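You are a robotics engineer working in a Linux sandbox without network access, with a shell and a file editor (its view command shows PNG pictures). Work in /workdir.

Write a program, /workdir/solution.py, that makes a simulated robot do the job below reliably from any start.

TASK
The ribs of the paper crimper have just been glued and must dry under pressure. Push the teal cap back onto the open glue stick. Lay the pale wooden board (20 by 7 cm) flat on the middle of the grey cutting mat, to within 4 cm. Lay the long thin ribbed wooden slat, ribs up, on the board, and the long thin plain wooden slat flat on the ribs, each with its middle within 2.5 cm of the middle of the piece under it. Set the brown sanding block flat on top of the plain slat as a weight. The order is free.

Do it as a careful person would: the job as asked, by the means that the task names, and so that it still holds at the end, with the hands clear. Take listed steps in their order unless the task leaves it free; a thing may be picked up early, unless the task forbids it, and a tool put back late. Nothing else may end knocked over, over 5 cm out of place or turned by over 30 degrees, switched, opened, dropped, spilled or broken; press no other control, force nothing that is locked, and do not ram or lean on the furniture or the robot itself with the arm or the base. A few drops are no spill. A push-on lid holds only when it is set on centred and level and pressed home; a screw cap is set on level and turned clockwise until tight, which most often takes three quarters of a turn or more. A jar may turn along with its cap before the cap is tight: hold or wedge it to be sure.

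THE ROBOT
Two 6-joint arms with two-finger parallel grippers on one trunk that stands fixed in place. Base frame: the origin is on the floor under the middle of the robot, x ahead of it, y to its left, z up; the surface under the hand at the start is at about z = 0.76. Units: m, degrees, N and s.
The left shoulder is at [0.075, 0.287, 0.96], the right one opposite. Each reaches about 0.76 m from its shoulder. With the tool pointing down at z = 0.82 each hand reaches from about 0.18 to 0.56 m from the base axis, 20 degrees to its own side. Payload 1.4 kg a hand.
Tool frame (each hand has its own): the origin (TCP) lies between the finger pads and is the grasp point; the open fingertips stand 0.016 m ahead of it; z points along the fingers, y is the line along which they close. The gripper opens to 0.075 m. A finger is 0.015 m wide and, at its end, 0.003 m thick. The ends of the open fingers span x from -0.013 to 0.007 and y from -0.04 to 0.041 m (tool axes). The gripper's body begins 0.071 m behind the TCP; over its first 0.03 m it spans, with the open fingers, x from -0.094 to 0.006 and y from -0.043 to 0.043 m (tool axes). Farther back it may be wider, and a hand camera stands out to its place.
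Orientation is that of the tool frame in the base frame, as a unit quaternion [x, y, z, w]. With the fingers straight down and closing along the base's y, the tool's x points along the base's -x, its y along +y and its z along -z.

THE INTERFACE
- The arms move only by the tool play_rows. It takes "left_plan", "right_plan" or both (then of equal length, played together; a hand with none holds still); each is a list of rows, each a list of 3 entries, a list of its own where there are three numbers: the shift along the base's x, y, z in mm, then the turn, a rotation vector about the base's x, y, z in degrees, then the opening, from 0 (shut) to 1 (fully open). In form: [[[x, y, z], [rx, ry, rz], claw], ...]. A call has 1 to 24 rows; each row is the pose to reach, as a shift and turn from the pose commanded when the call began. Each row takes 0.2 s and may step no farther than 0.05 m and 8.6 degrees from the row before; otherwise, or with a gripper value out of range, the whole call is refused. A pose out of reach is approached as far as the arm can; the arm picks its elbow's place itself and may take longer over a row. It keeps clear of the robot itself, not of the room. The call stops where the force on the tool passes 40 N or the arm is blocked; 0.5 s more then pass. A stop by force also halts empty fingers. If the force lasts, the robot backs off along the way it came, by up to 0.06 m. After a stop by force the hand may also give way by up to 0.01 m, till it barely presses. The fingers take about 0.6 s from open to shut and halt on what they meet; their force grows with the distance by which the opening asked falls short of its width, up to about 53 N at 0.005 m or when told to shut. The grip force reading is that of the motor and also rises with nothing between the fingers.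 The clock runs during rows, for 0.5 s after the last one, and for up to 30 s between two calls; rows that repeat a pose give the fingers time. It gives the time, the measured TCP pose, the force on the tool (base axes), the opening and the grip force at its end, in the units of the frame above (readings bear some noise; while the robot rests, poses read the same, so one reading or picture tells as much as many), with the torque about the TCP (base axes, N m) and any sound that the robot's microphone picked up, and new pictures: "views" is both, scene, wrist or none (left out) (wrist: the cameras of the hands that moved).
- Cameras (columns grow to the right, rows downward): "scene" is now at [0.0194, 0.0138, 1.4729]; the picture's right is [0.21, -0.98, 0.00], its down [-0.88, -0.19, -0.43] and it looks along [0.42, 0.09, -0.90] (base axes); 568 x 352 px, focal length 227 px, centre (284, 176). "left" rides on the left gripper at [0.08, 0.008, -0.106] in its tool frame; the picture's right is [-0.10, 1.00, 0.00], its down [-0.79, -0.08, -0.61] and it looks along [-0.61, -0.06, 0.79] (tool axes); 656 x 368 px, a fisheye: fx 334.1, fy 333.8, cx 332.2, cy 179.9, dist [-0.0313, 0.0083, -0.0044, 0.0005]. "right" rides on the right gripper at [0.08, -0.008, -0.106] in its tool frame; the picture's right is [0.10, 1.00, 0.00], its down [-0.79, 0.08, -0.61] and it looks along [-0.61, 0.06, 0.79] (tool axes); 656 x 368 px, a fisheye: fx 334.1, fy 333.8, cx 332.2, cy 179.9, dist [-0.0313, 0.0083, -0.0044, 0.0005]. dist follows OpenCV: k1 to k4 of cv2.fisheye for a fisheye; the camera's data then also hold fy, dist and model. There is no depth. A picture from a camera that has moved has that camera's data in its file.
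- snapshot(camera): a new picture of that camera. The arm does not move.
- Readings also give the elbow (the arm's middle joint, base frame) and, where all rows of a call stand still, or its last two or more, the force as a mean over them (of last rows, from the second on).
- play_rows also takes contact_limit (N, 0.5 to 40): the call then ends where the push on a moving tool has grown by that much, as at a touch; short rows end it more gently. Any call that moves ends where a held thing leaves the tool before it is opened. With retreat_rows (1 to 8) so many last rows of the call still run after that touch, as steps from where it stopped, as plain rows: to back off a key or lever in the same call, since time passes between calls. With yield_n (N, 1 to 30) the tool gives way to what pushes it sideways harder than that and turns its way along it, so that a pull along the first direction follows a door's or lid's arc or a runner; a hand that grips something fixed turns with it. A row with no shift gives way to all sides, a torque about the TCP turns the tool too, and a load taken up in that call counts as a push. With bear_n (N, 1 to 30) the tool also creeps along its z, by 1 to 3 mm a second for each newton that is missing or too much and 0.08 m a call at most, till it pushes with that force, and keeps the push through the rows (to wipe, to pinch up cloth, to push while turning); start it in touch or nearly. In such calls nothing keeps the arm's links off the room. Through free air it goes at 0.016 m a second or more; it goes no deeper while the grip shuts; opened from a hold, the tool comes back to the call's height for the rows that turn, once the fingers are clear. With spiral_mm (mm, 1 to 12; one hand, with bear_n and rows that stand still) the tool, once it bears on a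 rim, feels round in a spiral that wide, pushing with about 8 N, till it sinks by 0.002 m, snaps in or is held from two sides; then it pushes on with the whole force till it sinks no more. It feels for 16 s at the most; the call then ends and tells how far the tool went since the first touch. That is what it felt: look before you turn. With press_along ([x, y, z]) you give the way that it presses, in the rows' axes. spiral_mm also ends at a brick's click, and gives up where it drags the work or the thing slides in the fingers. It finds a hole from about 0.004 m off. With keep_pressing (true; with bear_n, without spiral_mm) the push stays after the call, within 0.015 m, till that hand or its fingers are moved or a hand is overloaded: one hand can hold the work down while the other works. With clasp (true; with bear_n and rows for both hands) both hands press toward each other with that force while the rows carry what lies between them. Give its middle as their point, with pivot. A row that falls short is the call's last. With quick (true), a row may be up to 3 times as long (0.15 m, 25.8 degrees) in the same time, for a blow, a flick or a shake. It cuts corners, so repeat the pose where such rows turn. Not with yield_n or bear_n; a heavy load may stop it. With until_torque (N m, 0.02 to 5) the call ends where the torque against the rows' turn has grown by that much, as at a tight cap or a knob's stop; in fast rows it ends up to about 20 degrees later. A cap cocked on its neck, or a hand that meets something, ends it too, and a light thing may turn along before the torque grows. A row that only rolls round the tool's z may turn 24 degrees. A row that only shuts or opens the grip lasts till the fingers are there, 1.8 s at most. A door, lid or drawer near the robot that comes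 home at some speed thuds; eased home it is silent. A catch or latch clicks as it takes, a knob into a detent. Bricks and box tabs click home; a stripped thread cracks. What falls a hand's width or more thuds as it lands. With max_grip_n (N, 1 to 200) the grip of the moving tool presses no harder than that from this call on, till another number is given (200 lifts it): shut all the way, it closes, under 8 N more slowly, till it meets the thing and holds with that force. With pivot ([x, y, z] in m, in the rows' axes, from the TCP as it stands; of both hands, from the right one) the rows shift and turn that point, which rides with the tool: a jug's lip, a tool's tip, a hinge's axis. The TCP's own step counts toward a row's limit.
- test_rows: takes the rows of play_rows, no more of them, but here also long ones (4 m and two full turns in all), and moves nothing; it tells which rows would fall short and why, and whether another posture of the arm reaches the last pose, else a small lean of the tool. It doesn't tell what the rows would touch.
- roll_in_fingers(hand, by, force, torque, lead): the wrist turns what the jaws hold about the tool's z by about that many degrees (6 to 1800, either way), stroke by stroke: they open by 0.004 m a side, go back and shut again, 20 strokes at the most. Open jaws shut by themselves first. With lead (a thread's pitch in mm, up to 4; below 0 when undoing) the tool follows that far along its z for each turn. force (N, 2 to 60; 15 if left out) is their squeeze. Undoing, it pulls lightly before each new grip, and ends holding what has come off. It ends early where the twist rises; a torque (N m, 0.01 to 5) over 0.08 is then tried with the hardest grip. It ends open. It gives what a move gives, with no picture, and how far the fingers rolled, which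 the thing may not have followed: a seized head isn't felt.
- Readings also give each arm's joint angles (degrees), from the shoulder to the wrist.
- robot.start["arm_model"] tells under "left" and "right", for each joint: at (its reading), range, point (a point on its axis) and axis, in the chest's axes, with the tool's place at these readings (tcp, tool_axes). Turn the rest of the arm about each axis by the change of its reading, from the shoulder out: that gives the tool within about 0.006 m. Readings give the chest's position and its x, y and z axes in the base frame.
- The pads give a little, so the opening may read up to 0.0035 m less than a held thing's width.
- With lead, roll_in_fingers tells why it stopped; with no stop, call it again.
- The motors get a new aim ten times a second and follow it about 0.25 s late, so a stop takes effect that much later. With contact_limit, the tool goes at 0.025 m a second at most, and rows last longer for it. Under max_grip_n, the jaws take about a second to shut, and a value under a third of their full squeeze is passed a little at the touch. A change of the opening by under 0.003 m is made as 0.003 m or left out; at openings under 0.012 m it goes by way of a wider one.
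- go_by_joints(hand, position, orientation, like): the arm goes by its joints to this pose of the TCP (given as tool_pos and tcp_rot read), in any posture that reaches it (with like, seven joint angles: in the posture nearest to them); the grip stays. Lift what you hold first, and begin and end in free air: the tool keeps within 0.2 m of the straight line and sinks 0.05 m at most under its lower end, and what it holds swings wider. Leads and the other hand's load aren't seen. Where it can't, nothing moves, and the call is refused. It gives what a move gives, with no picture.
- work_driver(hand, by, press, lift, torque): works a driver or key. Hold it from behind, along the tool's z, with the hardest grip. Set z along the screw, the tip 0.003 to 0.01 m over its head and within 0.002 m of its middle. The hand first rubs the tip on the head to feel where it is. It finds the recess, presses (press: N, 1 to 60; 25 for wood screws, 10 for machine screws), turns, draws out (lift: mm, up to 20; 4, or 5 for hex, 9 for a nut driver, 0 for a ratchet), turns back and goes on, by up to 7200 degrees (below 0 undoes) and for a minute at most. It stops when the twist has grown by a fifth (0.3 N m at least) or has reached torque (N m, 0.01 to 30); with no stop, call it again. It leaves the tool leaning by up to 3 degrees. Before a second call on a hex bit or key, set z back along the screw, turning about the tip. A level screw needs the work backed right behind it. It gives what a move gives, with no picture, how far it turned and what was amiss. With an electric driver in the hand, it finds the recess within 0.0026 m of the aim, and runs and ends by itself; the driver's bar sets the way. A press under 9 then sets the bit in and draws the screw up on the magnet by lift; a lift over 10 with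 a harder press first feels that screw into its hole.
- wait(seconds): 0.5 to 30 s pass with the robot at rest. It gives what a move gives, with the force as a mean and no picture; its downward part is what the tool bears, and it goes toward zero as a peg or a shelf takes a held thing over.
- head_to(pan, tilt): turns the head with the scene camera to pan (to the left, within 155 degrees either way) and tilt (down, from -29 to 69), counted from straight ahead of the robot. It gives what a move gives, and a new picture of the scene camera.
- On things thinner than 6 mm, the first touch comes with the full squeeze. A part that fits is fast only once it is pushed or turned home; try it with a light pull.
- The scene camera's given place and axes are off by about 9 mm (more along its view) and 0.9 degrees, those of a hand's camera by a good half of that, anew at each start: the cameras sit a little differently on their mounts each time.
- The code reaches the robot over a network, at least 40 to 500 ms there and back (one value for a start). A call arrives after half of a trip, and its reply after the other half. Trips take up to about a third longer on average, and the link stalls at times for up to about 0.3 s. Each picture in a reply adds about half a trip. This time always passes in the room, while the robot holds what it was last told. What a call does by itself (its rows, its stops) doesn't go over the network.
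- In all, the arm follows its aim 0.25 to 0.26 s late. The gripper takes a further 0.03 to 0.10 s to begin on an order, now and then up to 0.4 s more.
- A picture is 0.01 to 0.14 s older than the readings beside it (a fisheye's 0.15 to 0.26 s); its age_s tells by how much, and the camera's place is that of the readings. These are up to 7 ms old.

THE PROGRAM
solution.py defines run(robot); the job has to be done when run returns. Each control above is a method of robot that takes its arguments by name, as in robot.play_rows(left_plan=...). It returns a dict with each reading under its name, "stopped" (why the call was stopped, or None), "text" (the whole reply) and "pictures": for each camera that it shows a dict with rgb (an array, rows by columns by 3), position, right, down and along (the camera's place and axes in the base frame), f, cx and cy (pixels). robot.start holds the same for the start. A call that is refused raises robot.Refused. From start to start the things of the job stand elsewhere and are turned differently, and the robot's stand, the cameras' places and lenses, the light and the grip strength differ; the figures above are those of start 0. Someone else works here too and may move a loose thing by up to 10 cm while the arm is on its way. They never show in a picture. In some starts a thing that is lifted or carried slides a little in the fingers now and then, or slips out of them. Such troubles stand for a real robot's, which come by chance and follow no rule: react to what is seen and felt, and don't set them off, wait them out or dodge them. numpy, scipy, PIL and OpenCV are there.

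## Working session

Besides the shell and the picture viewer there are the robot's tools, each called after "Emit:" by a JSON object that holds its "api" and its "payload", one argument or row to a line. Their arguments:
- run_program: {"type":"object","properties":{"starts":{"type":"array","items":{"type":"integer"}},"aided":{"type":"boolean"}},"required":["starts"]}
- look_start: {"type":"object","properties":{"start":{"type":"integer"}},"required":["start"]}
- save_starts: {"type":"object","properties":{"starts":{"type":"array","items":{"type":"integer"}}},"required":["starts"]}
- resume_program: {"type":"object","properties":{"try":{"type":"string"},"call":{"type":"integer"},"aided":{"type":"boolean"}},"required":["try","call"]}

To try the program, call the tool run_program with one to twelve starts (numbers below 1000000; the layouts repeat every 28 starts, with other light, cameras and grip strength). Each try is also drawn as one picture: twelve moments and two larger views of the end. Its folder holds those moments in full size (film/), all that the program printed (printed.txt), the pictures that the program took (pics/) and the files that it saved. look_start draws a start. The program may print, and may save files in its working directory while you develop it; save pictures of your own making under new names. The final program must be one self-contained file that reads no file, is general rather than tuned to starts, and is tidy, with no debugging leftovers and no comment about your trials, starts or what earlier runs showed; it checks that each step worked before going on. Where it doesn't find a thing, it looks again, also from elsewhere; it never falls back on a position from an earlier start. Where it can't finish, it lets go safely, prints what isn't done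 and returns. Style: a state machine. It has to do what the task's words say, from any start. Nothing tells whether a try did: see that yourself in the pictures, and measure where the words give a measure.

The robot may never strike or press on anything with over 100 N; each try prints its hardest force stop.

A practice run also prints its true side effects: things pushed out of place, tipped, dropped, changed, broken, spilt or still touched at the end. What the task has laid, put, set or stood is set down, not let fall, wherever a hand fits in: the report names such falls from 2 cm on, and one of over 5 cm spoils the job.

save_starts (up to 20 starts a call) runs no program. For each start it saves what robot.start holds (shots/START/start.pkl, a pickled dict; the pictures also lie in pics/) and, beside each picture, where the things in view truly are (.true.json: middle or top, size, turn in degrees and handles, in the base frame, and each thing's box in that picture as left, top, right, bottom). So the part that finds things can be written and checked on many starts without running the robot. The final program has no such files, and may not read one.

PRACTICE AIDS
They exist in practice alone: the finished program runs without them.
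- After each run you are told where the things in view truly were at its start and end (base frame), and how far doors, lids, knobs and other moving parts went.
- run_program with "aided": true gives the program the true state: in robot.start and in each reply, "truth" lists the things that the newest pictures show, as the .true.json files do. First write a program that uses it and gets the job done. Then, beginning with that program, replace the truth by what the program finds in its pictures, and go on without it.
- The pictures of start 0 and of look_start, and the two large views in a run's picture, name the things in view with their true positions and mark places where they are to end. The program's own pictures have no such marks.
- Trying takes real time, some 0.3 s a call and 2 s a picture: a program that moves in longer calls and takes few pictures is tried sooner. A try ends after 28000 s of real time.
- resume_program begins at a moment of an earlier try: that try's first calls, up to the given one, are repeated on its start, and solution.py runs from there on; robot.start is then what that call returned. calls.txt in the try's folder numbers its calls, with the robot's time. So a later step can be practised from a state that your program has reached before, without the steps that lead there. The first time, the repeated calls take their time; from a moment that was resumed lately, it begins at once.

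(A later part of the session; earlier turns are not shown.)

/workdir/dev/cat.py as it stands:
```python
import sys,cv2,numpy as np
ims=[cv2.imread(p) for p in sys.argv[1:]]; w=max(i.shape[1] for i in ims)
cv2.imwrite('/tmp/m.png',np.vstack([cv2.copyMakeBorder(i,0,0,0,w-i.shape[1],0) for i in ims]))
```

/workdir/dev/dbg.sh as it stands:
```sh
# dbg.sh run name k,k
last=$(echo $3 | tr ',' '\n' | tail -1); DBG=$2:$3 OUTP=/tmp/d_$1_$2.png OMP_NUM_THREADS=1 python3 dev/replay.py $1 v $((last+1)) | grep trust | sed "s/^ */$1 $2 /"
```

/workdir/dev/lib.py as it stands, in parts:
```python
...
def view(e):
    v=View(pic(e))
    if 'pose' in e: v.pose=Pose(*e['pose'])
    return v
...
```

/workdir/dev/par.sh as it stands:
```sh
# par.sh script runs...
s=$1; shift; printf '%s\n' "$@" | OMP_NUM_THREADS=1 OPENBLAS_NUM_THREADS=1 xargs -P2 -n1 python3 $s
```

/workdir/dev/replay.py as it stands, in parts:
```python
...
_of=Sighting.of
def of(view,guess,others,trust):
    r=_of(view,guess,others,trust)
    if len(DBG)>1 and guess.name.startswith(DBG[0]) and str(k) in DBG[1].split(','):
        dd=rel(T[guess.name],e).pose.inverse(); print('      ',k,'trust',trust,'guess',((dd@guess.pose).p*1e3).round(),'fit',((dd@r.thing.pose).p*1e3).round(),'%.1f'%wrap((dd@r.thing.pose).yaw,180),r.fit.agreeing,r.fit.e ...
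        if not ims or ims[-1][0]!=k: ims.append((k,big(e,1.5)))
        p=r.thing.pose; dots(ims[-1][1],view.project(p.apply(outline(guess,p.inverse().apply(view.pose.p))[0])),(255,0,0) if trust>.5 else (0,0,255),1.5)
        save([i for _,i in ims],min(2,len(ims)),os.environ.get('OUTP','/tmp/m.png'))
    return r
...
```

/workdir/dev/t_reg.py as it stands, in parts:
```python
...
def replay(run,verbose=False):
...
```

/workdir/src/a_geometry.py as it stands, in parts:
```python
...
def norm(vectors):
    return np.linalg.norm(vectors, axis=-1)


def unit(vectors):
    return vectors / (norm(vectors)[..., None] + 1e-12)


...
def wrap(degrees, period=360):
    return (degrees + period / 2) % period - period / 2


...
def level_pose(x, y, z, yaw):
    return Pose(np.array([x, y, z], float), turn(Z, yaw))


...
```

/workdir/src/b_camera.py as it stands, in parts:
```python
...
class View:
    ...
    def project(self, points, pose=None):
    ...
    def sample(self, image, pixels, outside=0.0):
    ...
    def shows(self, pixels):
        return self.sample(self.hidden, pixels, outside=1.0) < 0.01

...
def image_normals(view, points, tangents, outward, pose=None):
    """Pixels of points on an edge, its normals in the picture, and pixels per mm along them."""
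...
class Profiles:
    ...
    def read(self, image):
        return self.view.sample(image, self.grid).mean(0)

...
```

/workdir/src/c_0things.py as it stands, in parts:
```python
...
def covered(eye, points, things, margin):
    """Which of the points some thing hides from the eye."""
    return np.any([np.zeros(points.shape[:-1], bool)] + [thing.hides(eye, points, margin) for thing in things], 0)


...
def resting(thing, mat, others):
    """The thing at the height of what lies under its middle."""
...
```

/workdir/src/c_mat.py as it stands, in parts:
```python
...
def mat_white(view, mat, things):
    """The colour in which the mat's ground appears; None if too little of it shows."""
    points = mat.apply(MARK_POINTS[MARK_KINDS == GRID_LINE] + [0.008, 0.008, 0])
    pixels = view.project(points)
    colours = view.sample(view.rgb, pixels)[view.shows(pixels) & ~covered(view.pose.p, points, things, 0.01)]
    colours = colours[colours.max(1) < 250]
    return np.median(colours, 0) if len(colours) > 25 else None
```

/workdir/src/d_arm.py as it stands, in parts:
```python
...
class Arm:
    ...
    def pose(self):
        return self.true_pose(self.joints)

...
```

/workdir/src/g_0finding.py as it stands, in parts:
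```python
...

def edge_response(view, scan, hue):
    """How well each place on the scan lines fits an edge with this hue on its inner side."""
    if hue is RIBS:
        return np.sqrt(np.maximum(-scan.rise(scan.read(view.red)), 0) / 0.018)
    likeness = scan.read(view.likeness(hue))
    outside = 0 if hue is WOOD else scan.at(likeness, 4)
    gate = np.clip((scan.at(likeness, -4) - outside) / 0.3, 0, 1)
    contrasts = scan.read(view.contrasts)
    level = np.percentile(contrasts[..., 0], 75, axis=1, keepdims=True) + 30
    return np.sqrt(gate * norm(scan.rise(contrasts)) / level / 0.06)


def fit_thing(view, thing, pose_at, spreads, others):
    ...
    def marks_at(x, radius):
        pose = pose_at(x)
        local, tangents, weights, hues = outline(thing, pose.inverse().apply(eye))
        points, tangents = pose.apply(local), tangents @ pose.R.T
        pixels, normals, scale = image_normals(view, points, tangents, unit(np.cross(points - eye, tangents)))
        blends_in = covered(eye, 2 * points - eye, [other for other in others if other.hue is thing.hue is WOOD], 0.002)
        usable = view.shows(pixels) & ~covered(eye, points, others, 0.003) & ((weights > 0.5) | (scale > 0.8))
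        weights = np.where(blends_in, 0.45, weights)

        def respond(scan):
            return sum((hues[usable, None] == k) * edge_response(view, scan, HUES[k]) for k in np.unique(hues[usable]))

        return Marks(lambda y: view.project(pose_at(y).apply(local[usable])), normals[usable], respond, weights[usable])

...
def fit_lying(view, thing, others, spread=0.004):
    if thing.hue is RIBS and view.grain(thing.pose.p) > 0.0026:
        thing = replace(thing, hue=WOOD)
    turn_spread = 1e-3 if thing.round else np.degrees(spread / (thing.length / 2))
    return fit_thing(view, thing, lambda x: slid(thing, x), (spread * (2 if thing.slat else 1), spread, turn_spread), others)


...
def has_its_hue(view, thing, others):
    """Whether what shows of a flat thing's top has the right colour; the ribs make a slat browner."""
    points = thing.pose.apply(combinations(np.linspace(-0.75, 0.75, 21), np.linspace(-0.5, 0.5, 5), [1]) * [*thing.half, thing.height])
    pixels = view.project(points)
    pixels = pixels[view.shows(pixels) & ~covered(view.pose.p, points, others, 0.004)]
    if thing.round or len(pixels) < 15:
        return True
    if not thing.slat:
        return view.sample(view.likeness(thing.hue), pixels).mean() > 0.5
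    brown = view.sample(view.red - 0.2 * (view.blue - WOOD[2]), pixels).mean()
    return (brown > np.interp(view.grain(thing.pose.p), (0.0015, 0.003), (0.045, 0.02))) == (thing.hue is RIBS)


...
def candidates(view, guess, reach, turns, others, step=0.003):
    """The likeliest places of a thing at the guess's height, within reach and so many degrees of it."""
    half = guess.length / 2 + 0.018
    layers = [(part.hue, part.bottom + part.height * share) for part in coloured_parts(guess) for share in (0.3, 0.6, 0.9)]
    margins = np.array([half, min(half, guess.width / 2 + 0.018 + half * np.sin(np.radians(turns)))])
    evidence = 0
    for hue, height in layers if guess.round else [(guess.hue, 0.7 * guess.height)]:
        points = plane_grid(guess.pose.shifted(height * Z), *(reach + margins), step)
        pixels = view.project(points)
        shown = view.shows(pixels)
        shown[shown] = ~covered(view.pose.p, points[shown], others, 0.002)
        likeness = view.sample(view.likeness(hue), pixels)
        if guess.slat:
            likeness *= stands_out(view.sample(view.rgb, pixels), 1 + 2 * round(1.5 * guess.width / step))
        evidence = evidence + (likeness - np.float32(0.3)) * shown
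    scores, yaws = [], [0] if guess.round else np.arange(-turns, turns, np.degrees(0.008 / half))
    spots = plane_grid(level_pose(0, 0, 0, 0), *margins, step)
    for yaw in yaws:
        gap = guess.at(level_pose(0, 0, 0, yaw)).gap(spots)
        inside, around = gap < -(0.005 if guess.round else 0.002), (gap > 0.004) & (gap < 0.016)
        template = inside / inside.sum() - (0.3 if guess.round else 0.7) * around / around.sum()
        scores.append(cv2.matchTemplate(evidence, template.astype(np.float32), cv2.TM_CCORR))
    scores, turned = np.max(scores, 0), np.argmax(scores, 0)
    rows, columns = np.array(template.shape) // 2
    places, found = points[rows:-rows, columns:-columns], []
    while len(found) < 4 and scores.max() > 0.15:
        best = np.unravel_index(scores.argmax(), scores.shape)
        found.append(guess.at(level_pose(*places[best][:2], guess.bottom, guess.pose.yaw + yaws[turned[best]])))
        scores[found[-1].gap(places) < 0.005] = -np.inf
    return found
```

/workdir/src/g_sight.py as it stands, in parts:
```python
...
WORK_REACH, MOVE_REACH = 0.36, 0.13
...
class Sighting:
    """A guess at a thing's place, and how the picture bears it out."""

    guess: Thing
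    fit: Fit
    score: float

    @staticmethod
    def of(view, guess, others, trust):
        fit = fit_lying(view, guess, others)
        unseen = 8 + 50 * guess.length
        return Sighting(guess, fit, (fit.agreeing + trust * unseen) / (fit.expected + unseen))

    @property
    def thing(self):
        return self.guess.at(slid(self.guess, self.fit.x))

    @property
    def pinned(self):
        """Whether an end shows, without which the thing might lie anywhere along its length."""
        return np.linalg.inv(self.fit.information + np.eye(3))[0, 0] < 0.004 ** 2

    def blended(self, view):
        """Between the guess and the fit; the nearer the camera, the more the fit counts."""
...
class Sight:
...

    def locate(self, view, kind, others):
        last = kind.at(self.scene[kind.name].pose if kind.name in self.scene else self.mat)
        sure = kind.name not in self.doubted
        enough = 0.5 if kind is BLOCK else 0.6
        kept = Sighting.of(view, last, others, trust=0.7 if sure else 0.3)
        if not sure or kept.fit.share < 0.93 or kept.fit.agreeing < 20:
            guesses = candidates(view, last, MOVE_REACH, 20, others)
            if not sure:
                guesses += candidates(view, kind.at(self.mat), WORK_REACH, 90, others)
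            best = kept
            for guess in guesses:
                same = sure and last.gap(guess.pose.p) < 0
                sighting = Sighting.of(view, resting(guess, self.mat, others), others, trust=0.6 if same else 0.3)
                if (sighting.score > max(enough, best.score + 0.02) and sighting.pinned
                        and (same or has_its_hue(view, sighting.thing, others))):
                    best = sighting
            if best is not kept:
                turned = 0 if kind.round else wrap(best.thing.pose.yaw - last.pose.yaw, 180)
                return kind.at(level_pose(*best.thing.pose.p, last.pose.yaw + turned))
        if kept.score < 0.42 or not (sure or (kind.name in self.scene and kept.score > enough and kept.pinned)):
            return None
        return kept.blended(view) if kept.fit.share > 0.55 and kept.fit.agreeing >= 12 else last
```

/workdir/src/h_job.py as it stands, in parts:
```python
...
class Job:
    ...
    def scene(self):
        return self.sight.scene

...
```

View /tmp/m.png

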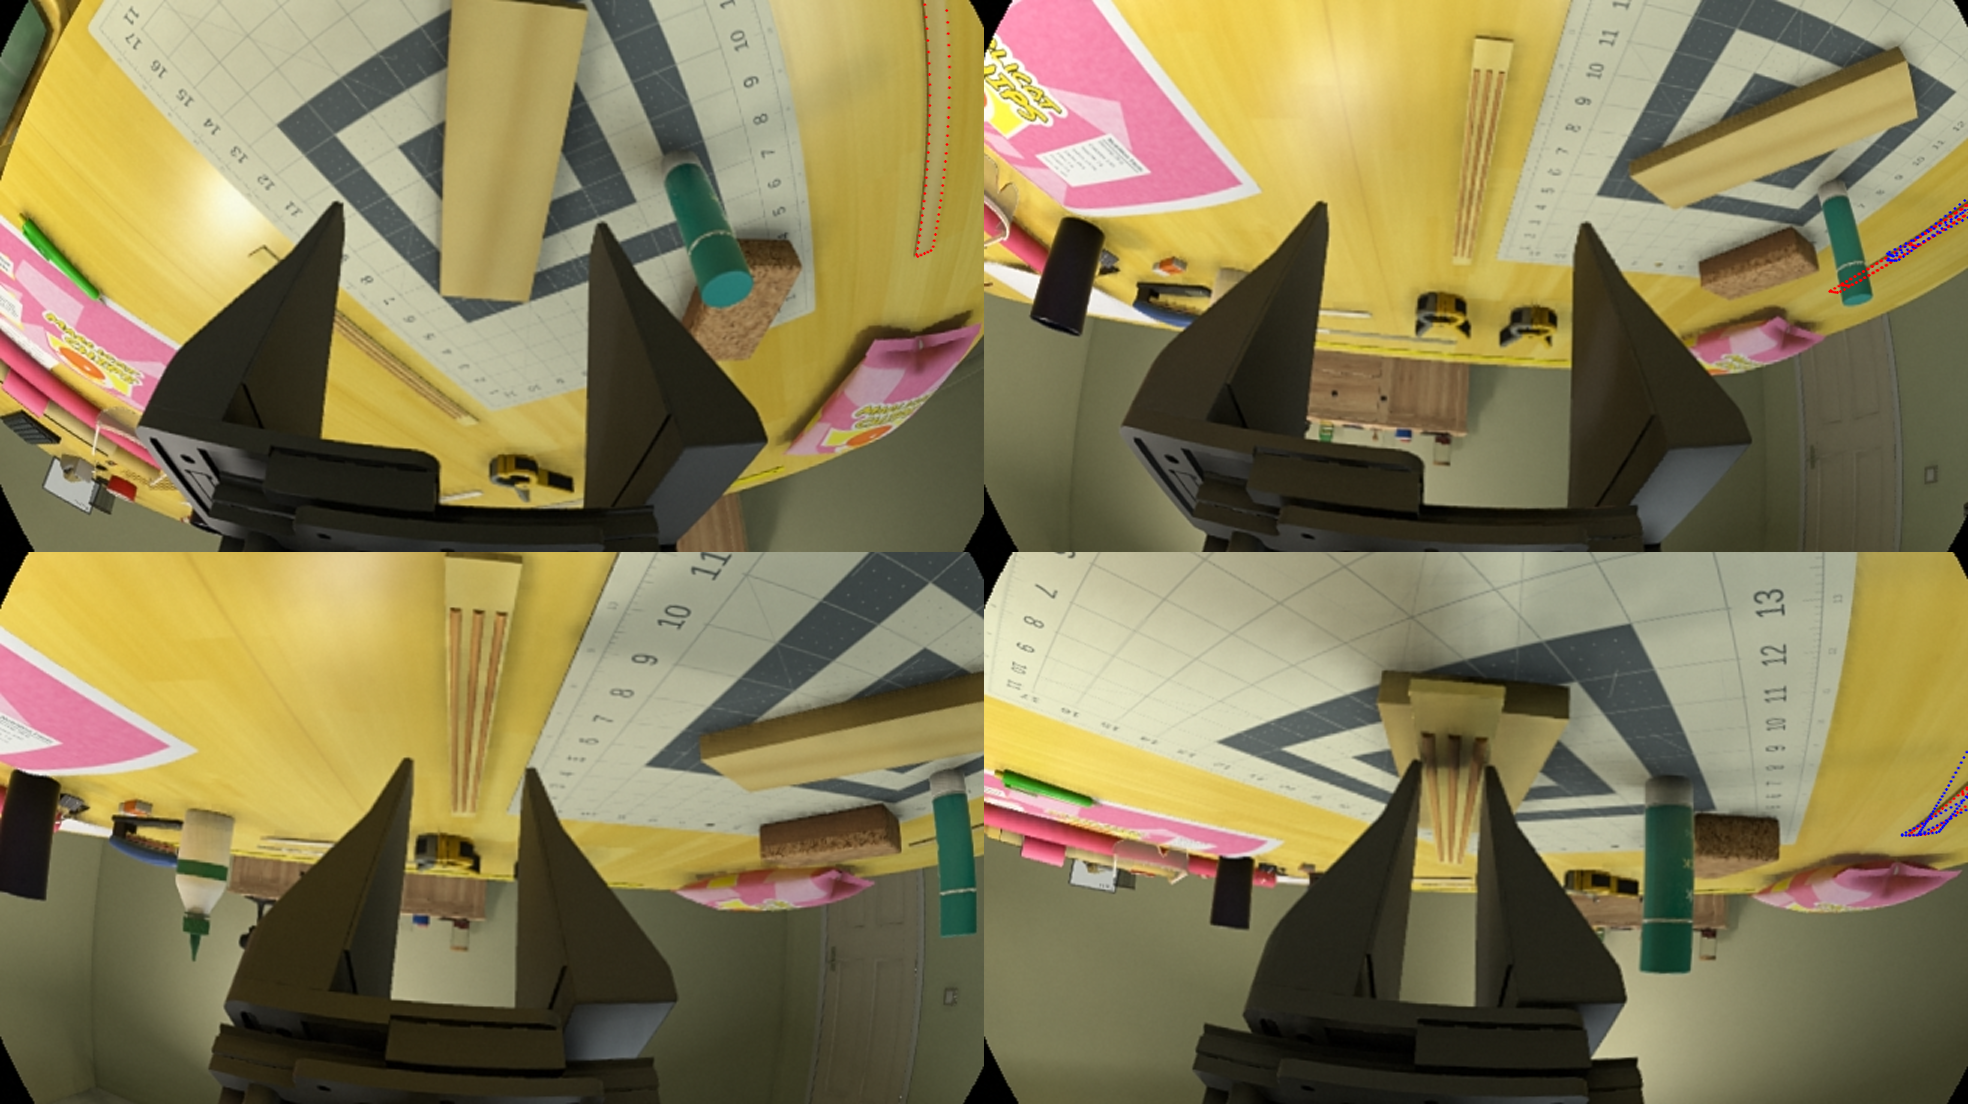

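```bash
cd /workdir && python3 - <<'EOF'
s=open('src/g_0finding.py').read()
s=s.replace('''def edge_response(''','''def in_plain_view(view, points, others):
    """Which points show, and not from so far and low that nothing can be made out."""
    eye = view.pose.p
    plain = view.shows(view.project(points)) & (norm(points - eye) < 0.17 + 1.4 * (eye[2] - MAT_TOP))
    plain[plain] = ~covered(eye, points[plain], others, 0.003)
    return plain


def edge_response(''')
s=s.replace("usable = view.shows(pixels) & ~covered(eye, points, others, 0.003) & ((weights","usable = in_plain_view(view, points, others) & ((weights")
s=s.replace("pixels, normals, scale = image_normals(view, points, tangents, unit(np.cross(points - eye, tangents)))","_, normals, scale = image_normals(view, points, tangents, unit(np.cross(points - eye, tangents)))")
s=s.replace('''    pixels = view.project(points)
    pixels = pixels[view.shows(pixels) & ~covered(view.pose.p, points, others, 0.004)]
''','''    pixels = view.project(points[in_plain_view(view, points, others)])
''')
s=s.replace('''        shown = view.shows(pixels)
        shown[shown] = ~covered(view.pose.p, points[shown], others, 0.002)
''','')
s=s.replace("(likeness - np.float32(0.3)) * shown\n","(likeness - np.float32(0.3)) * in_plain_view(view, points, others)\n")
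s=s.replace('''    scores, yaws = [], [0]''','''    if evidence.max() < 0.15:
        return []
    scores, yaws = [], [0]''')
s=s.replace("    return (brown >","    print(thing.name,brown,view.sample(view.red,pixels).mean(),view.sample(view.rgb,pixels).mean(0))\n    return (brown >")
open('src/g_0finding.py','w').write(s)
EOF
python3 dev/replay.py 013_start6 v 3; sed -i '/print(thing.name,brown/d' src/g_0finding.py
```

```text
plain slat -0.002897212 -0.0010609973 [212.128 192.486 123.091]
ribbed slat 0.019702563 0.019176994 [223.146 197.64  125.072]
3_6 2 s surve mat off [15.392 14.278  0.   ] 0.7 ['ribbed slat']
013_start6 6s
```

```bash
cd /workdir && python3 - <<'EOF'
s=open('src/c_mat.py').read()
s=s.replace('''    colours = view.sample(view.rgb, pixels)[view.shows(pixels) & ~covered(view.pose.p, points, things, 0.01)]
    colours = colours[colours.max(1) < 250]
''','''    colours = view.sample(view.rgb, pixels)
    bare = view.shows(pixels) & ~covered(view.pose.p, points, things, 0.01) & (view.sample(view.yellow, pixels) < 0.25)
    colours = colours[bare & (colours.max(1) < 250)]
''')
open('src/c_mat.py','w').write(s)
EOF
time sh dev/par.sh dev/replay.py $(ls runs | grep -E '^01[23]') > /tmp/rep.txt; sort -s -k1,1 /tmp/rep.txt | grep -v '^01' | head -150
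```

```text
2_0 2 s surve mat off [-9.995  3.863  0.   ] -0.6 
2_0 3 l surve  ribbed[-4.  5.  0.  0.] 
2_0 11 l relea  ribbed[-1.  5.  2. -0.] 
2_0 12 l relea  ribbed[-1.  5.  2. -0.] 
2_0 17 r set_d  ribbed[ 0.  5.  2. -0.] 
2_0 18 r relea  ribbed[ 0.  6.  2. -0.] 
2_0 19 r relea  ribbed[-0.  5.  2. -0.] 
2_14 2 s surve mat off [8.768 5.534 0.   ] 0.4 
2_21 2 s surve mat off [12.876  4.272  0.   ] -0.7 
2_21 35 r appro  plain [-24. -55.  -1.   0.] ['plain slat']
2_25 2 s surve mat off [ 4.965 18.803  0.   ] 0.8 ['glue stick']
2_3 2 s surve mat off [-5.181  6.869  0.   ] -0.1 
2_3 3 l surve  ribbed[2. 4. 0. 0.] 
2_8 2 s surve mat off [1.078 6.796 0.   ] 0.2 
3_10 2 s surve mat off [-5.609  8.166  0.   ] -0.4 
3_10 41 s surve  board[-0. -5.  0. -0.] 
3_11 2 s surve mat off [-1.299 -0.623  0.   ] -0.5 
3_12 2 s surve mat off [18.434 -8.422  0.   ] 0.4 
3_13 2 s surve mat off [20.676 14.112  0.   ] 1.1 ['plain slat']
3_13 3 l surve  ribbed[ 0.  5.  0. -0.] 
3_13 28 r appro  ribbed[-87.   1.   0.  -0.] 
3_15 2 s surve mat off [-20.486   1.701   0.   ] -0.7 
3_16 2 s surve mat off [26.093  5.229  0.   ] 0.3 
3_19 2 s surve mat off [-18.855 -16.971   0.   ] 0.5 
3_19 3 l surve  ribbed[22.  1.  0. -0.] 
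3_19 4 r surve  ribbed[-13.  -1.   0.   1.] 
3_19 5 r appro  ribbed[-13.  -1.   0.   1.] 
3_19 6 r appro  ribbed[-13.  -1.   0.   1.] 
3_19 7 r carry  ribbed[-13.  -1.   0.   1.] 
3_19 8 r carry  ribbed[-13.  -1.   0.   1.] 
3_19 9 r press  ribbed[-13.  -1.   0.   1.] 
3_19 10 r press  ribbed[-13.  -1.   0.   1.] 
3_19 11 r relea  ribbed[-13.  -1.   0.   1.] 
3_20 2 s surve mat off [-13.336  10.09    0.   ] 0.4 
3_20 14 r appro  ribbed[1. 3. 0. 3.] 
3_20 15 r carry  ribbed[1. 4. 0. 3.] 
3_20 16 r carry  ribbed[1. 4. 0. 3.] 
3_20 17 r set_d  ribbed[1. 4. 0. 3.] 
3_20 18 r relea  ribbed[1. 4. 0. 3.] 
3_20 19 r relea  ribbed[1. 4. 0. 3.] 
3_20 31 l set_d  glue s[-7. -2.  0.  0.] 
3_21 2 s surve mat off [12.83  4.24  0.  ] -0.7 
3_4 2 s surve mat off [30.592 -3.028  0.   ] 0.2 
3_4 48 s surve  cap[ 0.  5. -1.  0.] 
3_4 49 l surve  cap[ 0.  5. -1.  0.] 
3_4 50 r surve  cap[ 0.  5. -1.  0.] 
3_4 51 l appro  cap[ 0.  5. -1.  0.] 
3_4 52 l appro  cap[ 0.  5. -1.  0.] ['cap']
3_4 53 s surve  cap[ 1.  5. -1.  0.] 
3_4 54 l surve  cap[ 1.  5. -1.  0.] 
3_4 55 r surve  cap[ 1.  5. -1.  0.] 
3_4 56 l appro  cap[ 1.  5. -1.  0.] 
3_4 57 l appro  cap[ 1.  5. -1.  0.] ['cap']
3_4 58 s surve  cap[ 1.  5. -1.  0.] 
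3_4 59 l surve  cap[ 1.  5. -1.  0.] 
3_4 60 r surve  cap[ 1.  5. -1.  0.] 
3_4 61 l appro  cap[ 1.  5. -1.  0.] 
3_4 62 l appro  cap[ 1.  5. -1.  0.] plain [48. -0. -1. -0.] ['cap']
3_4 63 s surve  cap[ 1.  5. -1.  0.] ['cap']
3_4 64 l surve  cap[ 1.  5. -1.  0.] ['cap']
3_4 65 r surve  cap[ 1.  5. -1.  0.] ['cap']
3_4 66 l appro  cap[ 1.  5. -1.  0.] ['cap']
3_4 67 l appro  cap[ 1.  5. -1.  0.] plain [14.  0. -1. -0.] ['cap']
3_4 68 s surve  cap[ 1.  5. -1.  0.] plain [14.  0. -1. -0.] ['cap']
3_4 69 l surve  cap[ 1.  5. -1.  0.] plain [14.  0. -1. -0.] ['cap']
3_5 2 s surve mat off [-2.016  0.434  0.   ] -0.4 
3_5 3 l surve  sandin[ 1.  2.  0. -3.] 
3_6 2 s surve mat off [15.392 14.278  0.   ] 0.7 
real	5m56.752s
user	11m14.741s
sys	0m12.879s
```

```bash
cd /workdir && python3 - <<'EOF'
s=open('src/g_sight.py').read()
a=s.index("    guess: Thing\n"); b=s.index("    @property\n    def thing")
s=s[:a]+'''    guess: Thing
    fit: Fit

    @staticmethod
    def of(view, guess, others):
        return Sighting(guess, fit_lying(view, guess, others))

    @property
    def support(self):
        """Marks for it less marks against it, counted in as many as it takes to know the thing."""
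        return (2 * self.fit.agreeing - self.fit.expected) / (11 + 60 * self.guess.length)

'''+s[b:]
a=s.index("    def locate(")
s=s[:a]+'''    def locate(self, view, kind, others):
        """The thing where the picture shows it, or where it was if that can't be seen; None if it is gone."""
        last = kind.at(self.scene[kind.name].pose if kind.name in self.scene else self.mat)
        sure = kind.name not in self.doubted
        best = kept = Sighting.of(view, last, others)
        if not sure or kept.support < 1 or kept.fit.share < 0.93:
            guesses = candidates(view, last, MOVE_REACH, 20, others)
            if not sure:
                guesses += candidates(view, kind.at(self.mat), WORK_REACH, 90, others)
            least = max(1, 1.05 * kept.support + 0.2) if sure else 1
            for sighting in (Sighting.of(view, resting(guess, self.mat, others), others) for guess in guesses):
                if sighting.support > least and sighting.pinned and has_its_hue(view, sighting.thing, others):
                    best, least = sighting, sighting.support
        if best is not kept:
            turned = 0 if kind.round else wrap(best.thing.pose.yaw - last.pose.yaw, 180)
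            return kind.at(level_pose(*best.thing.pose.p, last.pose.yaw + turned))
        if kept.support < -0.5 and kept.fit.share < 0.35 or not (sure or kind.name in self.scene and kept.support > 1):
            return None
        return kept.blended(view) if kept.fit.share > 0.55 and kept.fit.agreeing >= 12 else last


'''
open('src/g_sight.py','w').write(s)
s=open('src/g_0finding.py').read()
s=s.replace("        scores[found[-1].gap(places) < 0.005] = -np.inf","        scores[replace(found[-1], length=guess.length * (2 if guess.slat else 1)).gap(places) < 0.008] = -np.inf")
open('src/g_0finding.py','w').write(s)
s=open('dev/replay.py').read()
s=s.replace("def of(view,guess,others,trust):\n    r=_of(view,guess,others,trust)","def of(view,guess,others):\n    r=_of(view,guess,others); trust=int(not ims or ims[-1][0]!=k)")
s=s.replace("'score %.2f'%r.score","'sup %.2f'%r.support")
open('dev/replay.py','w').write(s)
EOF
(sh dev/dbg.sh 012_start25 glue 2;sh dev/dbg.sh 013_start13 plain 2; sh dev/dbg.sh 013_start19 ribb 3,4) & sh dev/dbg.sh 013_start13 ribb 28,29; wait; python3 dev/cat.py /tmp/d_013_start13_ribb.png /tmp/d_013_start19_ribb.png
```

```text
012_start25 glue 2 trust 1 guess [-9.  6.  0.] fit [1. 2. 0.] 21.0 66 71 sup 4.88 pin True hue True grain 0.0031
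012_start25 glue 2 trust 0 guess [-2. -4.  0.] fit [1. 0. 0.] 21.0 65 71 sup 4.72 pin True hue True grain 0.0031
012_start25 glue 2 trust 0 guess [-15. -21.   0.] fit [-12. -18.   0.] 21.0 30 71 sup -0.88 pin False hue True grain 0.0031
012_start25 glue 2 trust 0 guess [-2. -4.  0.] fit [1. 0. 0.] 21.0 65 71 sup 4.72 pin True hue True grain 0.0031
012_start25 glue 2 trust 0 guess [ -57. -189.    0.] fit [ -51. -183.    0.] 21.0 34 71 sup -0.24 pin True hue True grain 0.0028
012_start25 glue 2 trust 0 guess [-15. -21.   0.] fit [-12. -18.   0.] 21.0 30 71 sup -0.88 pin False hue True grain 0.0031
012_start25 glue 2 trust 0 guess [-466.  217.   -2.] fit [-464.  213.   -2.] 21.0 18 71 sup -2.80 pin True hue True grain 0.0035
013_start13 plain 2 trust 1 guess [  82. -202.    1.] fit [  82. -202.    1.] 89.9 1 69 sup -2.35 pin False hue True grain 0.0039
013_start13 plain 2 trust 0 guess [55.  2. -1.] fit [58. -0. -1.] 0.2 56 82 sup 1.05 pin False hue True grain 0.0036
013_start13 plain 2 trust 0 guess [ 148. -499.   -1.] fit [ 148. -498.   -1.] -0.3 82 82 sup 2.88 pin True hue False grain 0.0047
013_start13 plain 2 trust 0 guess [-221. -337.   -1.] fit [-219. -335.   -1.] -85.3 43 82 sup 0.14 pin True hue True grain 0.0039
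013_start13 plain 2 trust 0 guess [ 331. -229.   -1.] fit [ 328. -227.   -1.] -88.6 58 82 sup 1.19 pin True hue True grain 0.0045
013_start19 ribb 3 trust 1 guess [22.  1.  0.] fit [22.  1.  0.] -0.4 0 0 sup 0.00 pin False hue True grain 0.0018
013_start19 ribb 4 trust 1 guess [22.  1.  0.] fit [22. -2.  0.] -0.2 33 68 sup -0.07 pin True hue True grain 0.0011
013_start19 ribb 4 trust 0 guess [-17.   1.   0.] fit [-13.  -1.   0.] 1.0 39 64 sup 0.49 pin True hue True grain 0.0011
013_start19 ribb 4 trust 0 guess [145.  18.   0.] fit [146.  15.   0.] 10.9 10 44 sup -0.84 pin False hue False grain 0.0012
013_start19 ribb 4 trust 0 guess [151. -21.   0.] fit [153. -22.   0.] -11.7 8 38 sup -0.77 pin True hue False grain 0.0013
013_start13 ribb 28 trust 1 guess [ 14. -52.   0.] fit [ 14. -52.   0.] 3.9 0 51 sup -1.79 pin False hue False grain 0.0006
013_start13 ribb 28 trust 0 guess [-31.  -1.   0.] fit [-31.   1.   0.] -0.3 40 41 sup 1.37 pin False hue True grain 0.0005
013_start13 ribb 28 trust 0 guess [-78.  17.   0.] fit [-76.   8.   0.] -5.4 7 41 sup -0.95 pin False hue True grain 0.0005
013_start13 ribb 28 trust 0 guess [-84. -20.   0.] fit [-81. -10.   0.] 7.1 4 39 sup -1.09 pin True hue True grain 0.0004
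013_start13 ribb 29 trust 1 guess [ 14. -52.   0.] fit [ 14. -52.   0.] 3.9 0 64 sup -2.24 pin False hue False grain 0.0009
013_start13 ribb 29 trust 0 guess [29.  0.  0.] fit [22. -0.  0.] -0.3 60 68 sup 1.82 pin True hue True grain 0.0010
013_start13 ribb 29 trust 0 guess [-120.   17.    0.] fit [-113.    2.    0.] -1.9 19 33 sup 0.18 pin False hue True grain 0.0007
013_start13 ribb 29 trust 0 guess [11. -1.  0.] fit [ 1. -0.  0.] -0.3 61 62 sup 2.10 pin True hue True grain 0.0009
013_start13 ribb 29 trust 0 guess [-120.   17.    0.] fit [-114.    1.    0.] -1.3 22 33 sup 0.39 pin False hue True grain 0.0007
013_start13 ribb 29 trust 0 guess [-165.  -19.    0.] fit [-166.  -16.    0.] 10.0 3 20 sup -0.49 pin False hue True grain 0.0006
013_start13 ribb 29 trust 0 guess [181. -19.   0.] fit [180. -20.   0.] -10.3 7 38 sup -0.84 pin False hue False grain 0.0013
```

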